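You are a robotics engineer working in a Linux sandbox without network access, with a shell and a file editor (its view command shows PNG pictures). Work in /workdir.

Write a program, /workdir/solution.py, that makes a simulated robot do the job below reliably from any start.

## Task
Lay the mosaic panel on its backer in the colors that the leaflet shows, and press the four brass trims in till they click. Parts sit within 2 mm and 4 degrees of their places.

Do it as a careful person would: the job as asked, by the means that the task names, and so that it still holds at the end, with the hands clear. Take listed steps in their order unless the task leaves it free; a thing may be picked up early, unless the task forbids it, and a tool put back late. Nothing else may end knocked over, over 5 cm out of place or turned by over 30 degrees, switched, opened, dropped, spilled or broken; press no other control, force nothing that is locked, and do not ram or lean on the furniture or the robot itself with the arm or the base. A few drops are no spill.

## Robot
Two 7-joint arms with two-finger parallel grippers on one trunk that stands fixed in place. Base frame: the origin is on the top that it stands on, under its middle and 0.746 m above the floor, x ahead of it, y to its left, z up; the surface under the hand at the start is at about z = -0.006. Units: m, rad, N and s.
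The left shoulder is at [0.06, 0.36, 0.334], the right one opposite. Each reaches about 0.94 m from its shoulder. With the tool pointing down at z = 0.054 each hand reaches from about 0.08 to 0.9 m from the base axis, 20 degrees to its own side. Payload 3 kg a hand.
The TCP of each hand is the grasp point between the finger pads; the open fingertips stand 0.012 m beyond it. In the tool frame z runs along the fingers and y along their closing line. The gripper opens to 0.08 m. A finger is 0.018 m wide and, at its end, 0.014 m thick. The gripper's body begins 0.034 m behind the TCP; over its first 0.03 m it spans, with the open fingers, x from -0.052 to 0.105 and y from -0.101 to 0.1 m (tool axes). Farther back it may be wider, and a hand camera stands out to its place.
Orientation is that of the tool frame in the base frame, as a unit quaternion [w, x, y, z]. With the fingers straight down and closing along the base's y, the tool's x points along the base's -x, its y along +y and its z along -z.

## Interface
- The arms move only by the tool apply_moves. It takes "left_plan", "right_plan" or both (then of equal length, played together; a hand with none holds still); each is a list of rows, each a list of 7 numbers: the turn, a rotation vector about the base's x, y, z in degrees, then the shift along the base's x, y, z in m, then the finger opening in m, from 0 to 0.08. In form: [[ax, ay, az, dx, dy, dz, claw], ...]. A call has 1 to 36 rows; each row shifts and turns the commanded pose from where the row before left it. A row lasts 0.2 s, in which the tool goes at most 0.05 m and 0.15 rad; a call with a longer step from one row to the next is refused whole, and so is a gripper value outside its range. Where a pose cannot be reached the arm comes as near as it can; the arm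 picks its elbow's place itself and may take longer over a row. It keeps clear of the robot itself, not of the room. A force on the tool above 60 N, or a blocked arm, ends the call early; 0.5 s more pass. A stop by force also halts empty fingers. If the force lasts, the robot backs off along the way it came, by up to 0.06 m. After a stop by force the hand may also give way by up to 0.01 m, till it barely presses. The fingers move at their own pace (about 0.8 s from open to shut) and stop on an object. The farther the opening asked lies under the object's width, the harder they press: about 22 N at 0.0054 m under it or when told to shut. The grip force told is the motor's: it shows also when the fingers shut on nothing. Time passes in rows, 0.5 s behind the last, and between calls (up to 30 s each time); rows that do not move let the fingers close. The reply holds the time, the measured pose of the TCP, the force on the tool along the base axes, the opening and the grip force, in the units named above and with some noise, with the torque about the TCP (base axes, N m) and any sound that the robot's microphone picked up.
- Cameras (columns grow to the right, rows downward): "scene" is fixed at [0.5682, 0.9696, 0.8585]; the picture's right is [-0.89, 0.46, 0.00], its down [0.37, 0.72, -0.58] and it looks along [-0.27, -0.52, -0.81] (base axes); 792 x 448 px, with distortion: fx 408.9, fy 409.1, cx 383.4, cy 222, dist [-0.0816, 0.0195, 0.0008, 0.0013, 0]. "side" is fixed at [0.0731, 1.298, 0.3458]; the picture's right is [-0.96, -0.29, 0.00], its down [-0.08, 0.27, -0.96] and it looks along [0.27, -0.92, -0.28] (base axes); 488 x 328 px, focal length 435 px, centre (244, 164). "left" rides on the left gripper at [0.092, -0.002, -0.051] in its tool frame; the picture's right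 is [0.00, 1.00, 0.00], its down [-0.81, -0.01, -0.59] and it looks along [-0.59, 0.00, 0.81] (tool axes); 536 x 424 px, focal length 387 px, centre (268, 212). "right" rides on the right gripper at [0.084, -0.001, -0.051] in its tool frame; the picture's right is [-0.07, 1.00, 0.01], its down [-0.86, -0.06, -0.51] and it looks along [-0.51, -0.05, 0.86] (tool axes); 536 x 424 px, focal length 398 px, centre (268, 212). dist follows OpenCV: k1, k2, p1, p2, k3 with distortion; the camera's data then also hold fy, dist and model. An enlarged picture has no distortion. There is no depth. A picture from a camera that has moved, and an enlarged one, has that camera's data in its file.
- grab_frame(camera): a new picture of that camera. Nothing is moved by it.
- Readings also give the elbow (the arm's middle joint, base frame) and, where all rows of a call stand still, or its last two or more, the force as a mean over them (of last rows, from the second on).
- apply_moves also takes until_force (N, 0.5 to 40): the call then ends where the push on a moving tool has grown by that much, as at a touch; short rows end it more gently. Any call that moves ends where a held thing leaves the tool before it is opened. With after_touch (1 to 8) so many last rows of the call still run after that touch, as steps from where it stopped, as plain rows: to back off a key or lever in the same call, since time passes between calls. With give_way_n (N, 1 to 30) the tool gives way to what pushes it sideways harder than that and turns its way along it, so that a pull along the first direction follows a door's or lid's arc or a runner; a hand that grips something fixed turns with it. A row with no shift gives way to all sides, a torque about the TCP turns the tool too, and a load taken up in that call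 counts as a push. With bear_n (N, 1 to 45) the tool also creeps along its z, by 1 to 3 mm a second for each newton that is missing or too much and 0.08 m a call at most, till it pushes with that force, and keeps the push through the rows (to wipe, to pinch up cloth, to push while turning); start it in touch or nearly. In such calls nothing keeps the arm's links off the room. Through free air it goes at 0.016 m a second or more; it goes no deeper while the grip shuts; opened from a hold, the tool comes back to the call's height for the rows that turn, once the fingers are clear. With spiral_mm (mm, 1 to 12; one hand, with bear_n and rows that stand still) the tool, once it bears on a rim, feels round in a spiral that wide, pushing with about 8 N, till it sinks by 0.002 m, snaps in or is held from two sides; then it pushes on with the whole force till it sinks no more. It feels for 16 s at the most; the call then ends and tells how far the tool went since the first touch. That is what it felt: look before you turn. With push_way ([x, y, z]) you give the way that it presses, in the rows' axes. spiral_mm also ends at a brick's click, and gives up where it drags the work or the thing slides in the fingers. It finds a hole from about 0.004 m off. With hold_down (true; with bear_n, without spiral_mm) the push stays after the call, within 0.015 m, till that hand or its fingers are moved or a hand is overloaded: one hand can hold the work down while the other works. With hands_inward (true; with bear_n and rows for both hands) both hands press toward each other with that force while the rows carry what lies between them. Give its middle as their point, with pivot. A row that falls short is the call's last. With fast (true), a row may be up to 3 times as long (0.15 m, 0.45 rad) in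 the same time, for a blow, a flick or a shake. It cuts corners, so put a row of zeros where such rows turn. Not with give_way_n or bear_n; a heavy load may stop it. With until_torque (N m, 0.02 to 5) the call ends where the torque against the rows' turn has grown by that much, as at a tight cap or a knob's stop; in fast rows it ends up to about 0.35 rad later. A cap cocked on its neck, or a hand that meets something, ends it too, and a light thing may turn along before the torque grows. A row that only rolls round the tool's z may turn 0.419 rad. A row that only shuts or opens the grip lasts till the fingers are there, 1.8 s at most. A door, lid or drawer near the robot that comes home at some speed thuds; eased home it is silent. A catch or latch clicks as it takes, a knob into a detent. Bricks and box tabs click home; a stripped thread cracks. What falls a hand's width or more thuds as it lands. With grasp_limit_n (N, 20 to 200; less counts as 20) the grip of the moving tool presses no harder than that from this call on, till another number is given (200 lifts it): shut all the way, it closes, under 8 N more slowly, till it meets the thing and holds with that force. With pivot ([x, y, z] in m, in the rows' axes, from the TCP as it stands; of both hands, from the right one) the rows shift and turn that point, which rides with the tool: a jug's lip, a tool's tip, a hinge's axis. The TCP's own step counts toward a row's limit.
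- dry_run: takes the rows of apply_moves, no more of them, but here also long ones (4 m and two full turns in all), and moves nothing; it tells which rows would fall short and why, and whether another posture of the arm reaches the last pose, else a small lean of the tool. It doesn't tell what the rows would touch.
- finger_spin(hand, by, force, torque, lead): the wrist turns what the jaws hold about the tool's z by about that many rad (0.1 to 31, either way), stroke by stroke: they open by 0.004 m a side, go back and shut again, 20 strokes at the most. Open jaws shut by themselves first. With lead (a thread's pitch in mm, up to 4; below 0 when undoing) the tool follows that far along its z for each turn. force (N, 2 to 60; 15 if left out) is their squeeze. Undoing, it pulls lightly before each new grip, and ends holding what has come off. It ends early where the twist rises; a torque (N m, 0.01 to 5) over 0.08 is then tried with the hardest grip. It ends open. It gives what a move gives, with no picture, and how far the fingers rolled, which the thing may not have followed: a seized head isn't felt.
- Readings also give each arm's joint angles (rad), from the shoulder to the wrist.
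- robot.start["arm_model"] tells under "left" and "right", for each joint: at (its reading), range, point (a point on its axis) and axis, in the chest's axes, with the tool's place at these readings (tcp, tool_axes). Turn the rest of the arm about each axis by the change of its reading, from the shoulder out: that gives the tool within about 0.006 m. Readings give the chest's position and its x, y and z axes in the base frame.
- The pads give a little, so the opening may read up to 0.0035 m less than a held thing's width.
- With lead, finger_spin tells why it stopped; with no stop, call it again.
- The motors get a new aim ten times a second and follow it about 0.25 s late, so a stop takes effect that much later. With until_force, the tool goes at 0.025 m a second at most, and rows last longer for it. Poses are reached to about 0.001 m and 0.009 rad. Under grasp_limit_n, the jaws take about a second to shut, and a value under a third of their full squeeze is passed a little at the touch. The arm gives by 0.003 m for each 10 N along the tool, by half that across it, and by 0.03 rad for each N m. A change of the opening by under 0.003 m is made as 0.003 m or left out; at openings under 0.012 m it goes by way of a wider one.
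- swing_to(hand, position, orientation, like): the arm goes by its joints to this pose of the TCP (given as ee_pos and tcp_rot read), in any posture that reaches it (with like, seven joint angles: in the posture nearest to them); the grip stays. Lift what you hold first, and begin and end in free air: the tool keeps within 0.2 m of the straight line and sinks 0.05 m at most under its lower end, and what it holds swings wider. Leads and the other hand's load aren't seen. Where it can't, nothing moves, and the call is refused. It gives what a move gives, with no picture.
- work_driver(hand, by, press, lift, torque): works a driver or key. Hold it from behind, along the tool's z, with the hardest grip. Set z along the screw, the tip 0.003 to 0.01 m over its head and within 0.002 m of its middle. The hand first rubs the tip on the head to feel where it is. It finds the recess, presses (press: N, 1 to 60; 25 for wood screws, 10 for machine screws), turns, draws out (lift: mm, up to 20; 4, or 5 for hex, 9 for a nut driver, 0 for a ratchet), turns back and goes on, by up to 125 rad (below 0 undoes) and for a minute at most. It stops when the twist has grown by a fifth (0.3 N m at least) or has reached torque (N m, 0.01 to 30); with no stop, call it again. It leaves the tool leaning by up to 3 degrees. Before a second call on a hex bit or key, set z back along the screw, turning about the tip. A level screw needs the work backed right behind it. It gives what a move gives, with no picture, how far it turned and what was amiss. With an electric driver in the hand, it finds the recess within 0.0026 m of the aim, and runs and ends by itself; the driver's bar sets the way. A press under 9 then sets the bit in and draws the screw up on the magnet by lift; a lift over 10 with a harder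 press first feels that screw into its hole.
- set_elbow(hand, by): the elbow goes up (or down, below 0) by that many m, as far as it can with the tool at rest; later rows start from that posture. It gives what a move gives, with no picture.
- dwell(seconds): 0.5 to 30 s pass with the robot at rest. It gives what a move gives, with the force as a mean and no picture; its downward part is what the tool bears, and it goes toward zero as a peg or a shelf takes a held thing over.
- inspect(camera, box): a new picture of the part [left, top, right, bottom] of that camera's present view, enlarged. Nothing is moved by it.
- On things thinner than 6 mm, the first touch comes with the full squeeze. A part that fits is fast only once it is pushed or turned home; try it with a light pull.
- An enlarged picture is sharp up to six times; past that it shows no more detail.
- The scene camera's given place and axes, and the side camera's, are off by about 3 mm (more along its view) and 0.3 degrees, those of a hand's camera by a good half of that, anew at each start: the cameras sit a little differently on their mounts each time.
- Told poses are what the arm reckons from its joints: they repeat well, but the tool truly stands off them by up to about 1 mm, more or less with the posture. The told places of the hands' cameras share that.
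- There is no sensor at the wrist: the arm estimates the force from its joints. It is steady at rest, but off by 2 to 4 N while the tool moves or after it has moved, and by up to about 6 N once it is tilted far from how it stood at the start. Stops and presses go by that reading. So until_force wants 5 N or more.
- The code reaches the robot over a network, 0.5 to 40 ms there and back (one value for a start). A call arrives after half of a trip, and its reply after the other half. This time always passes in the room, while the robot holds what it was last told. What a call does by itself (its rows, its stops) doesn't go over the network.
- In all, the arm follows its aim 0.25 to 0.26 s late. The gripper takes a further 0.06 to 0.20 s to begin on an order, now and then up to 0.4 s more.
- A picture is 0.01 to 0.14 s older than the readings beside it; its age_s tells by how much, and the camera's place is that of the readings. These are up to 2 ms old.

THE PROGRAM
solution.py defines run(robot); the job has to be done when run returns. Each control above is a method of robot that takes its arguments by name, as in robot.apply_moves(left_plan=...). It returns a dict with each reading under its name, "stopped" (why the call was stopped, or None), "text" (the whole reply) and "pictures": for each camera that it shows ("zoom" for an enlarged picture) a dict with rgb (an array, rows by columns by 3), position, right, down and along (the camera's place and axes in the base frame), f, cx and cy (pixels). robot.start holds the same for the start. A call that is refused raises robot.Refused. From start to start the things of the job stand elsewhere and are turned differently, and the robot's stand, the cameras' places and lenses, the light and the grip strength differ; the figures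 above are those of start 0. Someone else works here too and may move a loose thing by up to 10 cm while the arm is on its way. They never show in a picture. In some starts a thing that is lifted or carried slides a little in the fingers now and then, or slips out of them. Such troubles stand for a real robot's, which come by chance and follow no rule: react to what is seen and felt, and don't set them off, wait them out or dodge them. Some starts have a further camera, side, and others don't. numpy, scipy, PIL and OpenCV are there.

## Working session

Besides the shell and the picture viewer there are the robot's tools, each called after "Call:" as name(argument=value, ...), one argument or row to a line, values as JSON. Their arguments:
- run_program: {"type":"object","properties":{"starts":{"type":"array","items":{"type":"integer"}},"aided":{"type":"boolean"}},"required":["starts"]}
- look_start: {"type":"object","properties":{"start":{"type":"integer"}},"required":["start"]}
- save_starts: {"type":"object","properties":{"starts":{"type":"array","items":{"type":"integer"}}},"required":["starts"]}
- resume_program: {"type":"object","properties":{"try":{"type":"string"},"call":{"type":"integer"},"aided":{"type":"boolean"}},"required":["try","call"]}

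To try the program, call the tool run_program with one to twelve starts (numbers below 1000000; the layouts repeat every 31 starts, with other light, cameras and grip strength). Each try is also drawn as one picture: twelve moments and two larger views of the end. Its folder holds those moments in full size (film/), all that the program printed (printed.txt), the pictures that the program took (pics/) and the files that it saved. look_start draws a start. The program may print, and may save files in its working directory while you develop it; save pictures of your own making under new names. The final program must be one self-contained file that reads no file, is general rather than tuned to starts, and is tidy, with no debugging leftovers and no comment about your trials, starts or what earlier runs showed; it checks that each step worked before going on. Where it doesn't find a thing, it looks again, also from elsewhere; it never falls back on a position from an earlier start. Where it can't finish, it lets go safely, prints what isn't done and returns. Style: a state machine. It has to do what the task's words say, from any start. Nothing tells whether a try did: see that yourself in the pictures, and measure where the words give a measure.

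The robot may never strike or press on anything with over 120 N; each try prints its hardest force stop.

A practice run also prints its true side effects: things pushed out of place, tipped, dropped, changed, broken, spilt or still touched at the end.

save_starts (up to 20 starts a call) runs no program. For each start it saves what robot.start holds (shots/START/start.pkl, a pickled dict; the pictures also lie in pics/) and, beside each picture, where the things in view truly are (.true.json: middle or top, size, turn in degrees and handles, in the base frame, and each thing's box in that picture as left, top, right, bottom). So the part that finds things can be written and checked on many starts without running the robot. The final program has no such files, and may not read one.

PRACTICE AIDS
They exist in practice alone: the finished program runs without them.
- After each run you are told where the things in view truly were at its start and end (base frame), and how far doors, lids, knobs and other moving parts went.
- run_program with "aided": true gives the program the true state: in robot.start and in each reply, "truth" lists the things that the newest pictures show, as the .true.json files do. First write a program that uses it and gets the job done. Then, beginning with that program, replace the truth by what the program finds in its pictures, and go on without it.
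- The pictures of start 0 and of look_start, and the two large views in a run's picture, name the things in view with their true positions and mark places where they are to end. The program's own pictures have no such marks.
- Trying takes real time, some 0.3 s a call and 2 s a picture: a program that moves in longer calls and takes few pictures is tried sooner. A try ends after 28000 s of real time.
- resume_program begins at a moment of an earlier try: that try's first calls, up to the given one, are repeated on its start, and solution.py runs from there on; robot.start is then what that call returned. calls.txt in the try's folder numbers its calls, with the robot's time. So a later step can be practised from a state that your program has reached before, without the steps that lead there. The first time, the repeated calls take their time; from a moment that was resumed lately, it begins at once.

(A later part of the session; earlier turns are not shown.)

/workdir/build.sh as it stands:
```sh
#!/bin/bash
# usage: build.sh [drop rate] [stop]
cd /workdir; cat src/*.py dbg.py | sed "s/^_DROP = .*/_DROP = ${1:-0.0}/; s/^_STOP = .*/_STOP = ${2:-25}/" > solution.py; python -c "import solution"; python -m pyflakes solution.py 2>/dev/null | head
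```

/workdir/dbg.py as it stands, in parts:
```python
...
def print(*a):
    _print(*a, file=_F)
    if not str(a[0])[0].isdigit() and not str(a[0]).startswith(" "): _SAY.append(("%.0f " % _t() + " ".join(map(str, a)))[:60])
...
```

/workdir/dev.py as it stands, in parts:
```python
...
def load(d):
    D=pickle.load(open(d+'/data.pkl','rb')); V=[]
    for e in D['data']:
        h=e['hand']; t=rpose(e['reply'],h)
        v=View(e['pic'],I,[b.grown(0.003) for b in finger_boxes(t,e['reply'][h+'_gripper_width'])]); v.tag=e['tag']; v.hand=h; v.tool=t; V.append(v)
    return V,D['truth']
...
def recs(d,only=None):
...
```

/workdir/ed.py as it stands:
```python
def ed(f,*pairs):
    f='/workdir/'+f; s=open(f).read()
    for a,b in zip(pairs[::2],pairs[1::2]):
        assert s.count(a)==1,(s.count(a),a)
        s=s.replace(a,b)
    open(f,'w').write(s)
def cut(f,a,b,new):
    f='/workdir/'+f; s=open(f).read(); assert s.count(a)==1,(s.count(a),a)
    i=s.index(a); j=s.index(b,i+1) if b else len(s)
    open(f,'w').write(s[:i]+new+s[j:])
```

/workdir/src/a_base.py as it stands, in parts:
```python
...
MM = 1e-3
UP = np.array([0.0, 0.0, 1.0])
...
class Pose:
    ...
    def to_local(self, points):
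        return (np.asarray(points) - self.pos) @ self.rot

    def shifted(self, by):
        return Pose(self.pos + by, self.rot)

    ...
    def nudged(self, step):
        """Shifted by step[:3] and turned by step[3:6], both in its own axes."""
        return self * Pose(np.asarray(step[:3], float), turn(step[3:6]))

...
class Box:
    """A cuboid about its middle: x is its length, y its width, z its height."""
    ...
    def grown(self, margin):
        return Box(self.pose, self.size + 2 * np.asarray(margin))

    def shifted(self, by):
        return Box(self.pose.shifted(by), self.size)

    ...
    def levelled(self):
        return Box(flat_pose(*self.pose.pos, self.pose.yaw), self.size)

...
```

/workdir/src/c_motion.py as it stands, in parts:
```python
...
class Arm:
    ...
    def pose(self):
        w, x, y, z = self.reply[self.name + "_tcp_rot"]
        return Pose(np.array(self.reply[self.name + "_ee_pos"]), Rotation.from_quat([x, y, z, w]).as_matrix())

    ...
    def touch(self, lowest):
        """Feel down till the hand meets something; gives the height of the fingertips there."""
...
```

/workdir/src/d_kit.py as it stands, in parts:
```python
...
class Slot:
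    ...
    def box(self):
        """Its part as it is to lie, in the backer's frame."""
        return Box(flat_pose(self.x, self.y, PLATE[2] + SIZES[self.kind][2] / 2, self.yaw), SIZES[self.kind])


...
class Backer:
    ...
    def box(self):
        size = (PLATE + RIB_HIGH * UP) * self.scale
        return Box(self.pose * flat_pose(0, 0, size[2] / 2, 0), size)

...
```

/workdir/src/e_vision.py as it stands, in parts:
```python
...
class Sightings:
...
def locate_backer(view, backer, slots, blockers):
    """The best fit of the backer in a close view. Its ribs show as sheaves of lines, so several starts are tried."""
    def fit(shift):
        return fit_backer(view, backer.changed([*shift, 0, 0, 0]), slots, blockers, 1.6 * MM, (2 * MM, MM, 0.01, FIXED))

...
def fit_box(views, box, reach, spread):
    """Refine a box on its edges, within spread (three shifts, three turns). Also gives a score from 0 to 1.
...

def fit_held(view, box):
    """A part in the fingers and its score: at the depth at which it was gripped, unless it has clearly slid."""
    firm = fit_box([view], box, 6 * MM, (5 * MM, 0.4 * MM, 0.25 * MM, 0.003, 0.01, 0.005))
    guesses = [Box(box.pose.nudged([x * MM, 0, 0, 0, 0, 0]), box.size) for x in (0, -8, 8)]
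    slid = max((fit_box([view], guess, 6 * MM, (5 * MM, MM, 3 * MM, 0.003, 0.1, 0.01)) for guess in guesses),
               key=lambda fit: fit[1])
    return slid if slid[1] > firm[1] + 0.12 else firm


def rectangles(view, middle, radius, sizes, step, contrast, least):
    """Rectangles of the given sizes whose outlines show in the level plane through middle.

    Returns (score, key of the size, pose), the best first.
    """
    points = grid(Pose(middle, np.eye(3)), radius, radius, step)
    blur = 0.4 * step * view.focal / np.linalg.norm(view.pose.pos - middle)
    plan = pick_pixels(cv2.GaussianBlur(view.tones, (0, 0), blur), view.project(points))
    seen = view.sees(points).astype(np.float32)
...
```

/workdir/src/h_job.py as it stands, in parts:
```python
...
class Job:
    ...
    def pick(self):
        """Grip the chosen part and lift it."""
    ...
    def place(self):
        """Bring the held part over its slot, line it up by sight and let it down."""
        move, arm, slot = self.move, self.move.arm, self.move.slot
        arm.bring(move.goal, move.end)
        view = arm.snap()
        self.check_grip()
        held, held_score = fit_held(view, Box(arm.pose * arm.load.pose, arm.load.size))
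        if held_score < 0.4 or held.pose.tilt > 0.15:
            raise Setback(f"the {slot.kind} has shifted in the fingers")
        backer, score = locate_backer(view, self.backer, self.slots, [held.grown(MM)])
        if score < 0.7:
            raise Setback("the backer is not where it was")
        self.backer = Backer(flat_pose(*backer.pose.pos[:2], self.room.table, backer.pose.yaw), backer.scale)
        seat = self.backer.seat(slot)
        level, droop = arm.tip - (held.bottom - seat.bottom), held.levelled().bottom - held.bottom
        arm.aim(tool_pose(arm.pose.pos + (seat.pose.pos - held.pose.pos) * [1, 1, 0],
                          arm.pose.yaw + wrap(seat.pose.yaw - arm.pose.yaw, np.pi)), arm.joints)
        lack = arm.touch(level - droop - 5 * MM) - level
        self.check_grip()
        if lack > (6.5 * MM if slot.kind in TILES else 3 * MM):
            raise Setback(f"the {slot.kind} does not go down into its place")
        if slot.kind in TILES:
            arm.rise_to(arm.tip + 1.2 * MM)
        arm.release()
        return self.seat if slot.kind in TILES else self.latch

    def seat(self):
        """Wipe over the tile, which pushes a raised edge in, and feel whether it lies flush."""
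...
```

View /workdir/m1.png

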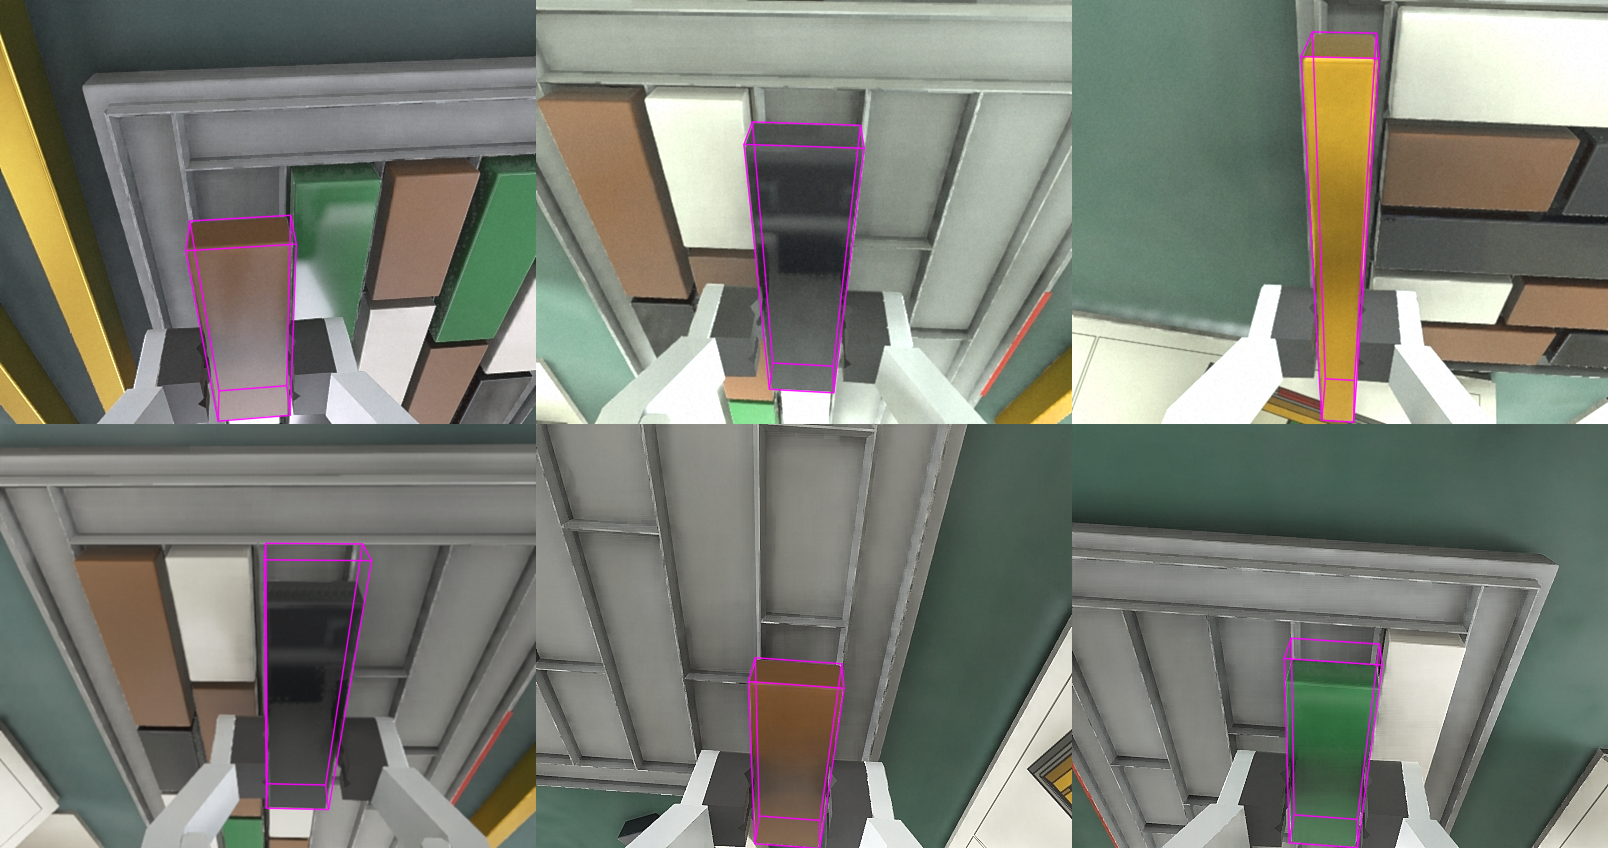

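```bash
cd /workdir && cat > t60.py <<'E'
from dev import *
P=pickle.load(open('places.pkl','rb'))[int(sys.argv[1])::2]
rows=[]
for d,n,e in P:
    v=recs([e],[0])[0]; box=Box(v.tool*v.load.pose,v.load.size)
    t=min(e['truth'],key=lambda t:np.linalg.norm(t['centre']-box.pose.pos))
    tr=box.pose.to_local(t['centre'])/MM
    if np.linalg.norm(tr)>15: tr=tr*np.nan
    s=np.sign(box.pose.rot[:,0]@v.tool.rot[:,0]); S=np.array([s,s,1])
    f=lambda r:np.r_[box.pose.to_local(r[0].pose.pos)/MM*S,np.degrees(r[0].pose.tilt),r[1]]
    G=lambda x,z:Box(box.pose.nudged([x*MM*s,0,z*MM,0,0,0]),box.size)
    F={}
    F['firm']=f(fit_box([v], box, 6 * MM, (5 * MM, 0.4 * MM, 0.25 * MM, 0.003, 0.01, 0.005)))
    for z in (0,-2.5):
        F['a',z]=f(fit_box([v], G(0,z), 3 * MM, (2 * MM, 0.5 * MM, 0.4 * MM, 0.003, 0.005, 0.005)))
        F['b',z]=f(fit_box([v], G(0,z), 3 * MM, (2 * MM, 1 * MM, 2 * MM, 0.003, 0.005, 0.005)))
        F['c',z]=f(fit_box([v], G(0,z), 2 * MM, (2 * MM, 1 * MM, 1 * MM, 0.003, 0.003, 0.005)))
    for x in (-4,4):
        F['x',x]=f(fit_box([v], G(x,-1), 3 * MM, (2 * MM, 1 * MM, 2 * MM, 0.003, 0.005, 0.005)))
    b,sc=locate_backer(v,v.backer,v.slots,[box.grown(2*MM)])
    tb=next((t for t in e['truth'] if 'backer' in t['name']),None)
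    be=(b.pose.pos-tb['centre'])@box.pose.rot*S/MM if tb else np.full(3,np.nan)
    rows.append(dict(d=d,n=n,hand=v.hand,L=box.size[0],true=tr*S,F=F,be=be,bz=(b.pose.pos[2]-v.backer.pose.pos[2])/MM,sc=sc))
pickle.dump(rows,open(f'o60_{sys.argv[1]}.pkl','wb'))
E
(python t60.py 0 & python t60.py 1; wait); cat > t61.py <<'E'
import pickle,numpy as np
np.set_printoptions(precision=2,suppress=True,linewidth=200)
R=sorted(pickle.load(open('o60_0.pkl','rb'))+pickle.load(open('o60_1.pkl','rb')),key=lambda r:(r['d'],r['n']))
if __name__=='__main__':
  for d in sorted({r['d'] for r in R}):
    for h in ('left','right'):
        X=[r for r in R if r['d']==d and r['hand']==h and np.isfinite(r['true'][0])]
        if len(X)>4: print(d,h,len(X),'true',np.median([r['true'] for r in X],0),'free',np.median([r['F']['b',0][:3] for r in X],0),'firm x %.1f'%np.median([r['F']['firm'][0] for r in X]),'backer',np.nanmedian([r['be'][:2] for r in X],0),'bz %.1f'%np.median([r['bz'] for r in X]))
E
python t61.py
```

```text
027_start0 left 5 true [-0.09  0.27 -0.53] free [0.2  0.11 0.83] firm x -0.3 backer [0.01 0.06] bz 0.3
027_start1 left 8 true [-0.09 -0.14 -0.18] free [0.27 0.07 0.36] firm x 0.0 backer [0.03 0.23] bz 0.2
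027_start1 right 7 true [-0.05  0.07 -0.03] free [-0.16  0.17 -0.24] firm x 0.2 backer [-0.14  0.21] bz -0.0
027_start3 left 10 true [-0.26 -0.1  -0.29] free [-0.35 -0.04  0.42] firm x -0.4 backer [ 0.01 -0.28] bz 0.1
027_start5 left 10 true [-0.46  0.1  -0.37] free [-0.26 -0.03 -0.08] firm x -0.2 backer [-0.06  0.5 ] bz -0.1
027_start5 right 5 true [ 1.7  -0.2  -0.72] free [ 0.46 -0.04  0.12] firm x 0.4 backer [-1.29  0.06] bz 0.9
028_start1 left 8 true [-0.17 -0.13 -0.28] free [-0.16  0.03 -0.  ] firm x 0.0 backer [-0.05  0.23] bz 0.1
028_start2 left 7 true [ 0.14 -0.62 -0.58] free [ 0.    0.01 -0.52] firm x 0.5 backer [-0.3   0.69] bz -0.1
028_start3 left 13 true [ 0.12  0.44 -0.19] free [-0.08  0.07  0.35] firm x -0.3 backer [-0.22 -0.11] bz 0.3
028_start4 right 6 true [ 0.17 -0.11 -0.76] free [-0.01 -0.06  0.19] firm x -0.4 backer [-0.41  0.36] bz 0.1
028_start5 left 5 true [-0.67 -0.02 -0.13] free [-0.27 -0.01 -0.05] firm x -0.4 backer [-0.13 -0.05] bz 0.1
030_start2 left 13 true [ 0.26 -0.2  -0.48] free [-0.18  0.12 -0.41] firm x 0.0 backer [-0.42  0.51] bz 0.0
030_start6 left 5 true [ 0.83  0.46 -0.86] free [ 0.1   0.01 -0.4 ] firm x 0.1 backer [-1.59  0.15] bz 0.6
030_start6 right 10 true [-0.05  0.05 -0.11] free [-0.06  0.02  0.1 ] firm x -0.3 backer [-0.15 -0.22] bz -0.0
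030_start7 left 9 true [-0.78  0.27  0.38] free [-0.11  0.06  1.01] firm x -0.9 backer [1.08 0.02] bz 0.3
030_start7 right 5 true [ 0.26 -0.07 -0.22] free [-0.5  -0.07 -0.16] firm x -0.4 backer [-0.72  0.41] bz 0.2
030_start8 left 14 true [-0.2   0.13 -0.32] free [-0.28  0.08  0.31] firm x -0.6 backer [0.22 0.06] bz 0.0
030_start9 left 7 true [-0.87  0.15 -0.51] free [ 0.25  0.03 -0.09] firm x 0.5 backer [ 1.12 -0.21] bz 0.1
030_start9 right 8 true [-0.17  0.36 -0.06] free [ 0.25 -0.21 -0.21] firm x 0.5 backer [ 0.24 -0.32] bz -0.1
034_start0 left 13 true [-0.24  0.06 -0.43] free [ 0.04 -0.13  0.64] firm x -0.3 backer [ 0.23 -0.33] bz 0.1
034_start10 left 11 true [ 0.37  0.31 -1.18] free [-0.02 -0.15 -0.45] firm x 0.2 backer [-0.98 -0.42] bz 0.3
034_start10 right 5 true [ 0.02  0.01 -0.38] free [-0.3   0.05  0.02] firm x -0.2 backer [ 0.41 -0.34] bz -0.0
034_start11 right 11 true [ 0.9   0.29 -1.53] free [-0.05  0.15 -0.05] firm x -0.0 backer [-1.5   0.04] bz 0.1
034_start12 left 13 true [-0.19  0.38 -0.52] free [0.01 0.06 0.32] firm x -0.4 backer [-0.08 -0.13] bz -0.2
034_start4 left 6 true [-0.2  -0.26 -0.12] free [-0.42 -0.07  0.3 ] firm x -0.5 backer [0.58 0.5 ] bz -0.1
034_start4 right 10 true [ 0.41  0.04 -0.77] free [-0.1   0.05  0.28] firm x -0.2 backer [-0.67 -0.21] bz 0.1
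034_start5 left 10 true [-0.17  0.16 -0.31] free [-0.37  0.02 -0.6 ] firm x 0.1 backer [-0.42  0.37] bz -0.3
034_start5 right 6 true [ 1.47 -0.55 -0.96] free [ 0.62 -0.18 -0.31] firm x 0.8 backer [-0.84  0.28] bz 0.6
```

```bash
cd /workdir && cat > t62.py <<'E'
from t61 import *
X=[r for r in R if np.isfinite(r['true'][0]+r['be'][0])]
def ev(name,pick):
    E=np.array([pick(r['F'])[:2]-(r['true']+r['be'])[:2] for r in X]); sc=np.array([pick(r['F'])[4] for r in R]); tr=np.array([pick(r['F'])[0] for r in R if r['L']>0.115])
    print(name,'rms',np.sqrt((E**2).mean(0)),'>1.3:',(abs(E)>1.3).sum(0),'>1.8:',[(X[i]['d'][4:],X[i]['n'],E[i].round(1).tolist()) for i in np.where(abs(E).max(1)>1.8)[0]],'minscore %.2f'%sc.min(),'trim',np.sort(abs(tr))[-3:])
best=lambda *a:max(a,key=lambda f:f[4])
pref=lambda a,b,m:b if b[4]>a[4]+m else a
ev('prior',lambda F:np.zeros(5))
ev('firm',lambda F:F['firm'])
for k in 'abc':
    ev(k+'0',lambda F:F[k,0]); ev(k,lambda F:pref(F[k,0],F[k,-2.5],0.1))
ev('ab',lambda F:pref(F['a',0],best(F['b',0],F['b',-2.5]),0.12))
ev('abx',lambda F:pref(pref(F['a',0],best(F['b',0],F['b',-2.5]),0.12),best(F['x',-4],F['x',4]),0.3))
for r in R:
    if (r['d'],r['n']) in (('030_start2',88),('030_start2',98),('034_start10',71),('034_start10',77),('027_start3',108)): print(r['d'],r['n'],r['true'],r['be'],*[f'\n   {k} {v}' for k,v in r['F'].items() if k[0] in 'abx'])
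E
python t62.py
```

```text
prior rms [0.64 0.49] >1.3: [5 3] >1.8: [('start3', 108, [-1.1, 2.0]), ('start0', 65, [3.0, -1.6]), ('start12', 86, [-2.1, -0.2]), ('start5', 61, [-2.6, 0.1])] minscore 0.00 trim [0. 0. 0.]
firm rms [0.74 0.48] >1.3: [21  2] >1.8: [('start3', 108, [-0.1, 2.5]), ('start2', 63, [2.1, -0.3]), ('start4', 147, [2.2, 0.1]), ('start7', 63, [-2.2, -0.2]), ('start7', 71, [-2.1, -0.1]), ('start7', 86, [-2.0, 0.2]), ('start10', 69, [1.8, 0.3]), ('start10', 71, [2.3, -0.6]), ('start11', 41, [1.9, 0.4]), ('start4', 23, [2.1, -0.3])] minscore 0.36 trim [1.16 1.33 1.81]
a0 rms [0.69 0.48] >1.3: [16  2] >1.8: [('start3', 108, [0.0, 2.6]), ('start7', 63, [-2.0, -0.2]), ('start10', 69, [1.8, 0.3]), ('start10', 71, [2.2, -0.4]), ('start4', 23, [2.4, -0.3])] minscore 0.39 trim [1.13 1.35 1.84]
a rms [0.65 0.48] >1.3: [11  2] >1.8: [('start3', 108, [0.0, 2.6]), ('start7', 63, [-2.0, -0.2]), ('start10', 71, [2.2, -0.4])] minscore 0.39 trim [1.09 1.13 1.35]
b0 rms [0.71 0.48] >1.3: [13  2] >1.8: [('start3', 108, [-1.3, 2.4]), ('start10', 71, [1.9, -0.7]), ('start10', 77, [2.2, -1.1]), ('start4', 23, [3.7, -0.4])] minscore 0.36 trim [1.09 1.21 1.48]
b rms [0.66 0.48] >1.3: [11  2] >1.8: [('start3', 108, [-1.3, 2.4]), ('start10', 77, [2.2, -1.1])] minscore 0.46 trim [1.06 1.09 1.21]
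c0 rms [0.68 0.48] >1.3: [11  2] >1.8: [('start1', 61, [-1.8, 0.0]), ('start3', 108, [0.6, 2.7]), ('start2', 63, [2.3, -0.2]), ('start7', 63, [-1.9, -0.3]), ('start10', 71, [2.2, -0.8]), ('start4', 23, [2.8, -0.4])] minscore 0.34 trim [1.17 1.22 1.52]
c rms [0.62 0.48] >1.3: [7 2] >1.8: [('start1', 61, [-1.8, 0.0]), ('start3', 108, [0.6, 2.7]), ('start7', 63, [-1.9, -0.3])] minscore 0.44 trim [1.04 1.17 1.22]
ab rms [0.64 0.48] >1.3: [11  2] >1.8: [('start3', 108, [0.0, 2.6]), ('start7', 63, [-2.0, -0.2]), ('start10', 71, [2.2, -0.4])] minscore 0.39 trim [1.08 1.13 1.35]
abx rms [0.64 0.48] >1.3: [11  2] >1.8: [('start3', 108, [0.0, 2.6]), ('start7', 63, [-2.0, -0.2]), ('start10', 71, [2.2, -0.4])] minscore 0.39 trim [1.08 1.13 1.35]
027_start3 108 [ 5.18 -0.46 -0.08] [-4.03 -1.5  -8.49] 
   ('a', 0) [1.17 0.66 0.19 0.18 0.39] 
   ('b', 0) [-0.1   0.42 -2.02  0.11  0.46] 
   ('a', -2.5) [-0.54  0.3  -2.38  0.26  0.49] 
   ('b', -2.5) [-0.3   0.4  -2.18  0.18  0.47] 
   ('x', -4) [-4.    0.61 -0.56  0.12  0.25] 
   ('x', 4) [ 0.33  0.49 -1.68  0.03  0.39]
030_start2 88 [nan nan nan] [-0.47  0.36 -7.81] 
   ('a', 0) [ 1.84 -0.12 -0.2   0.18  0.73] 
   ('b', 0) [ 1.48 -0.1  -1.02  0.14  0.67] 
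   ('a', -2.5) [ 1.09 -0.02 -2.95  0.63  0.96] 
   ('b', -2.5) [ 0.71 -0.   -3.53  0.39  0.96] 
   ('x', -4) [-5.01 -0.06 -1.65  0.25  0.72] 
   ('x', 4) [ 0.89 -0.01 -3.32  0.5   0.96]
030_start2 98 [nan nan nan] [-0.   -1.06 -7.81] 
   ('a', 0) [ 0.   -0.17  0.06  0.02  0.39] 
   ('b', 0) [ 0.   -0.07  2.16  0.04  0.69] 
   ('a', -2.5) [-0.01 -0.36 -2.5   0.01  0.3 ] 
   ('b', -2.5) [ 0.   -0.46 -2.74  0.    0.32] 
   ('x', -4) [-4.   -0.49 -0.98  0.    0.26] 
   ('x', 4) [ 4.   -0.15  1.18  0.03  0.6 ]
034_start10 71 [ 0.07  0.33 -2.18] [-1.53 -0.19 -7.23] 
   ('a', 0) [ 0.75 -0.25 -0.16  0.03  0.71] 
   ('b', 0) [ 0.47 -0.56 -0.47  0.    0.4 ] 
   ('a', -2.5) [-1.24 -0.12 -2.4   0.02  0.72] 
   ('b', -2.5) [-0.85 -0.17 -1.95  0.01  0.72] 
   ('x', -4) [-1.23 -0.14 -2.35  0.02  0.72] 
   ('x', 4) [ 2.53 -1.16  1.74  0.02  0.73]
034_start10 77 [ 0.42  1.09 -0.88] [-1.67 -0.64 -7.4 ] 
   ('a', 0) [ 0.41 -0.33 -0.04  0.17  0.42] 
   ('b', 0) [ 0.96 -0.61  0.53  0.17  0.7 ] 
   ('a', -2.5) [-1.66 -0.   -2.31  0.17  0.72] 
   ('b', -2.5) [-0.64 -0.11 -1.19  0.17  0.72] 
   ('x', -4) [-1.06 -0.07 -1.62  0.17  0.72] 
   ('x', 4) [ 6.63 -0.07 -2.34  0.17  0.52]
```

```bash
cd /workdir && python - <<'E'
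import re
s=open('t60.py').read()
a=s.index("    F['firm']"); b=s.index("    b,sc=locate")
s=s[:a]+'''    for z in (0,-2.5,-5):
        F['a',z]=f(fit_box([v], G(0,z), 2 * MM, (2 * MM, 1 * MM, 1 * MM, 0.003, 0.003, 0.005)))
        F['b',z]=f(fit_box([v], G(0,z), 2 * MM, (0.15 * MM, 0.3 * MM, 1 * MM, 0.003, 0.003, 0.005)))
        F['c',z]=f(fit_box([v], G(0,z), 2 * MM, (0.15 * MM, 0.3 * MM, 1 * MM, 0.003, 0.02, 0.005)))
        F['d',z]=f(fit_box([v], G(0,z), 2 * MM, (0.08 * MM, 0.2 * MM, 1 * MM, 0.003, 0.003, 0.005)))
'''+s[b:]
open('t60.py','w').write(s)
E
(python t60.py 0 & python t60.py 1; wait); python - <<'E'
exec(open('/workdir/t62.py').read().split("ev('prior'")[0])
for k in 'abcd':
    P=lambda F:pref(pref(F[k,0],F[k,-2.5],0.05),F[k,-5],0.15)
    ev(k,P); ev(k+' half',lambda F:P(F)*[.5,.5,1,1,1]); print('   low',[(r['d'],r['n'],P(r['F']).round(2).tolist()) for r in R if P(r['F'])[4]<0.65])
E
```

```text
a rms [0.63 0.48] >1.3: [8 2] >1.8: [('start1', 61, [-1.8, 0.0]), ('start3', 108, [0.6, 2.7]), ('start7', 63, [-1.9, -0.3])] minscore 0.44 trim [1.04 1.17 1.22]
a half rms [0.56 0.48] >1.3: [3 2] >1.8: [('start3', 108, [-0.3, 2.3])] minscore 0.44 trim [0.52 0.59 0.61]
   low [('027_start3', 108, [1.78, 0.75, 0.83, 0.18, 0.44]), ('030_start2', 98, [0.0, -0.12, 0.5, 0.01, 0.54])]
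b rms [0.62 0.48] >1.3: [4 3] >1.8: [('start3', 108, [-1.2, 2.1]), ('start0', 65, [3.0, -1.6]), ('start12', 86, [-2.0, -0.2]), ('start5', 61, [-2.6, 0.1])] minscore 0.33 trim [0.08 0.09 0.09]
b half rms [0.63 0.48] >1.3: [4 3] >1.8: [('start3', 108, [-1.2, 2.0]), ('start0', 65, [3.0, -1.6]), ('start12', 86, [-2.0, -0.2]), ('start5', 61, [-2.6, 0.1])] minscore 0.33 trim [0.04 0.04 0.05]
   low [('027_start0', 43, [-0.01, 0.11, 0.26, 0.25, 0.33]), ('027_start3', 108, [-0.03, 0.16, -1.98, 0.12, 0.48]), ('027_start5', 28, [-0.05, 0.05, 0.59, 0.18, 0.63]), ('030_start1', 93, [-0.02, -0.06, 0.36, 0.13, 0.37]), ('030_start2', 98, [0.0, -0.04, 0.56, 0.01, 0.6]), ('030_start7', 63, [-0.04, -0.08, 1.18, 0.3, 0.34]), ('030_start9', 90, [0.01, 0.03, 0.09, 0.11, 0.36]), ('034_start0', 53, [-0.09, 0.09, 1.16, 0.23, 0.49]), ('034_start0', 65, [0.04, -0.03, -5.95, 0.1, 0.36]), ('034_start1', 62, [-0.03, 0.18, -0.07, 0.12, 0.38]), ('034_start11', 27, [-0.05, 0.06, 0.13, 0.09, 0.51]), ('034_start11', 103, [0.01, 0.01, 0.35, 0.11, 0.42]), ('034_start4', 54, [-0.07, -0.06, 0.4, 0.21, 0.65])]
c rms [0.63 0.48] >1.3: [4 3] >1.8: [('start3', 108, [-1.1, 2.1]), ('start0', 65, [2.9, -1.7]), ('start12', 86, [-2.0, -0.2]), ('start5', 61, [-2.6, 0.1])] minscore 0.33 trim [0.07 0.07 0.09]
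c half rms [0.63 0.48] >1.3: [4 3] >1.8: [('start3', 108, [-1.1, 2.0]), ('start0', 65, [3.0, -1.6]), ('start12', 86, [-2.1, -0.2]), ('start5', 61, [-2.6, 0.1])] minscore 0.33 trim [0.03 0.04 0.04]
   low [('027_start0', 43, [-0.01, 0.11, 0.21, 0.14, 0.33]), ('027_start3', 108, [0.01, 0.14, -1.57, 0.86, 0.46]), ('030_start2', 98, [-0.0, -0.0, 0.66, 0.59, 0.65]), ('030_start9', 90, [0.01, 0.04, 0.12, 0.2, 0.36]), ('034_start0', 53, [-0.06, 0.08, 0.29, 1.14, 0.57]), ('034_start0', 65, [-0.06, -0.12, 2.07, 1.44, 0.4])]
d rms [0.63 0.48] >1.3: [4 3] >1.8: [('start3', 108, [-1.1, 2.0]), ('start0', 65, [3.0, -1.6]), ('start12', 86, [-2.1, -0.2]), ('start5', 61, [-2.6, 0.1])] minscore 0.32 trim [0.02 0.02 0.03]
d half rms [0.64 0.48] >1.3: [5 3] >1.8: [('start3', 108, [-1.1, 2.0]), ('start0', 65, [3.0, -1.6]), ('start12', 86, [-2.1, -0.2]), ('start5', 61, [-2.6, 0.1])] minscore 0.32 trim [0.01 0.01 0.01]
   low [('027_start0', 43, [-0.0, 0.04, 0.27, 0.25, 0.32]), ('027_start3', 108, [0.0, 0.06, -1.92, 0.11, 0.46]), ('027_start5', 28, [-0.02, 0.03, 0.63, 0.18, 0.6]), ('027_start5', 79, [-0.01, -0.06, 0.36, 0.11, 0.64]), ('030_start1', 93, [-0.01, -0.05, 0.37, 0.13, 0.37]), ('030_start2', 98, [0.0, -0.02, 0.58, 0.01, 0.6]), ('030_start7', 63, [-0.01, -0.05, 1.19, 0.3, 0.32]), ('030_start9', 90, [0.01, 0.05, -1.13, 0.12, 0.42]), ('034_start0', 53, [-0.03, 0.06, 1.24, 0.23, 0.49]), ('034_start0', 65, [0.01, -0.01, -5.98, 0.1, 0.36]), ('034_start1', 62, [-0.01, 0.12, -0.14, 0.12, 0.37]), ('034_start11', 27, [-0.01, 0.04, 0.14, 0.09, 0.48]), ('034_start11', 103, [0.0, 0.01, 0.35, 0.11, 0.42]), ('034_start12', 86, [0.04, 0.01, -1.44, 0.18, 0.63]), ('034_start4', 54, [-0.02, -0.04, 0.42, 0.2, 0.62])]
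```

```bash
cd /workdir && python - <<'E'
from ed import *
cut('src/e_vision.py','def fit_held(view, box):','def rectangles','''def fit_held(view, box):
    """A part in the fingers, where it may have slid down, and its score. Its place is a mean of sight and grip."""
    fits = [fit_box([view], box.shifted(-by * MM * UP), 2 * MM, (2 * MM, MM, MM, 0.003, 0.003, 0.005))
            for by in (0, 2.5, 5)]
    seen, score = max(fits, key=lambda fit: fit[1] - 25 * np.linalg.norm(fit[0].pose.pos - box.pose.pos))
    return seen.shifted((box.pose.pos - seen.pose.pos) * [0.4, 0.4, 0]), score


''')
ed('src/h_job.py',
'if held_score < 0.4 or held.pose.tilt > 0.15:','if held_score < 0.4:',
'level, droop = arm.tip - (held.bottom - seat.bottom), held.levelled().bottom - held.bottom','level = arm.tip - (held.bottom - seat.bottom)',
'arm.touch(level - droop - 5 * MM) - level','arm.touch(level - 7 * MM) - level')
E
cat > t63.py <<'E'
from dev import *
from t61 import R
D={(r['d'],r['n']):r for r in R}; E=[]
for d,n,e in pickle.load(open('places.pkl','rb')):
    v=recs([e],[0])[0]; box=Box(v.tool*v.load.pose,v.load.size); r=D[d,n]
    s=np.sign(box.pose.rot[:,0]@v.tool.rot[:,0]); b,sc=fit_held(v,box); f=box.pose.to_local(b.pose.pos)/MM*[s,s,1]
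    err=f-r['true']-r['be']*[1,1,0]; E.append(err)
    if (abs(err)>[1.3,1.3,2]).any() or sc<0.65: print(d,n,f.round(1),err.round(1),'%.2f'%sc)
print(np.sqrt(np.nanmean(np.square(E),0)))
E
python t63.py; ./build.sh
```

```text
027_start1 61 [-0.7 -0.1 -0.6] [-1.4  0.1 -0.2] 0.93
027_start3 108 [-0.2  0.2 -2.2] [-1.3  2.2 -2.1] 0.47
027_start4 49 [0.3 0.1 1.1] [ 1.3 -0.3  1.5] 0.88
030_start2 98 [ 0.  -0.1  0.5] [nan nan nan] 0.54
034_start0 65 [-1.5  0.1  0.1] [ 1.4 -1.5 -0.4] 0.71
034_start11 25 [ 0.1 -0.1  1.2] [1.  0.3 2.1] 0.73
034_start12 86 [ 0.8  0.1 -0.3] [-1.3 -0.2  0.1] 0.72
034_start5 61 [ 0.7 -0.  -0.8] [-1.9  0.1  0.1] 0.93
[0.57 0.47 0.71]
```

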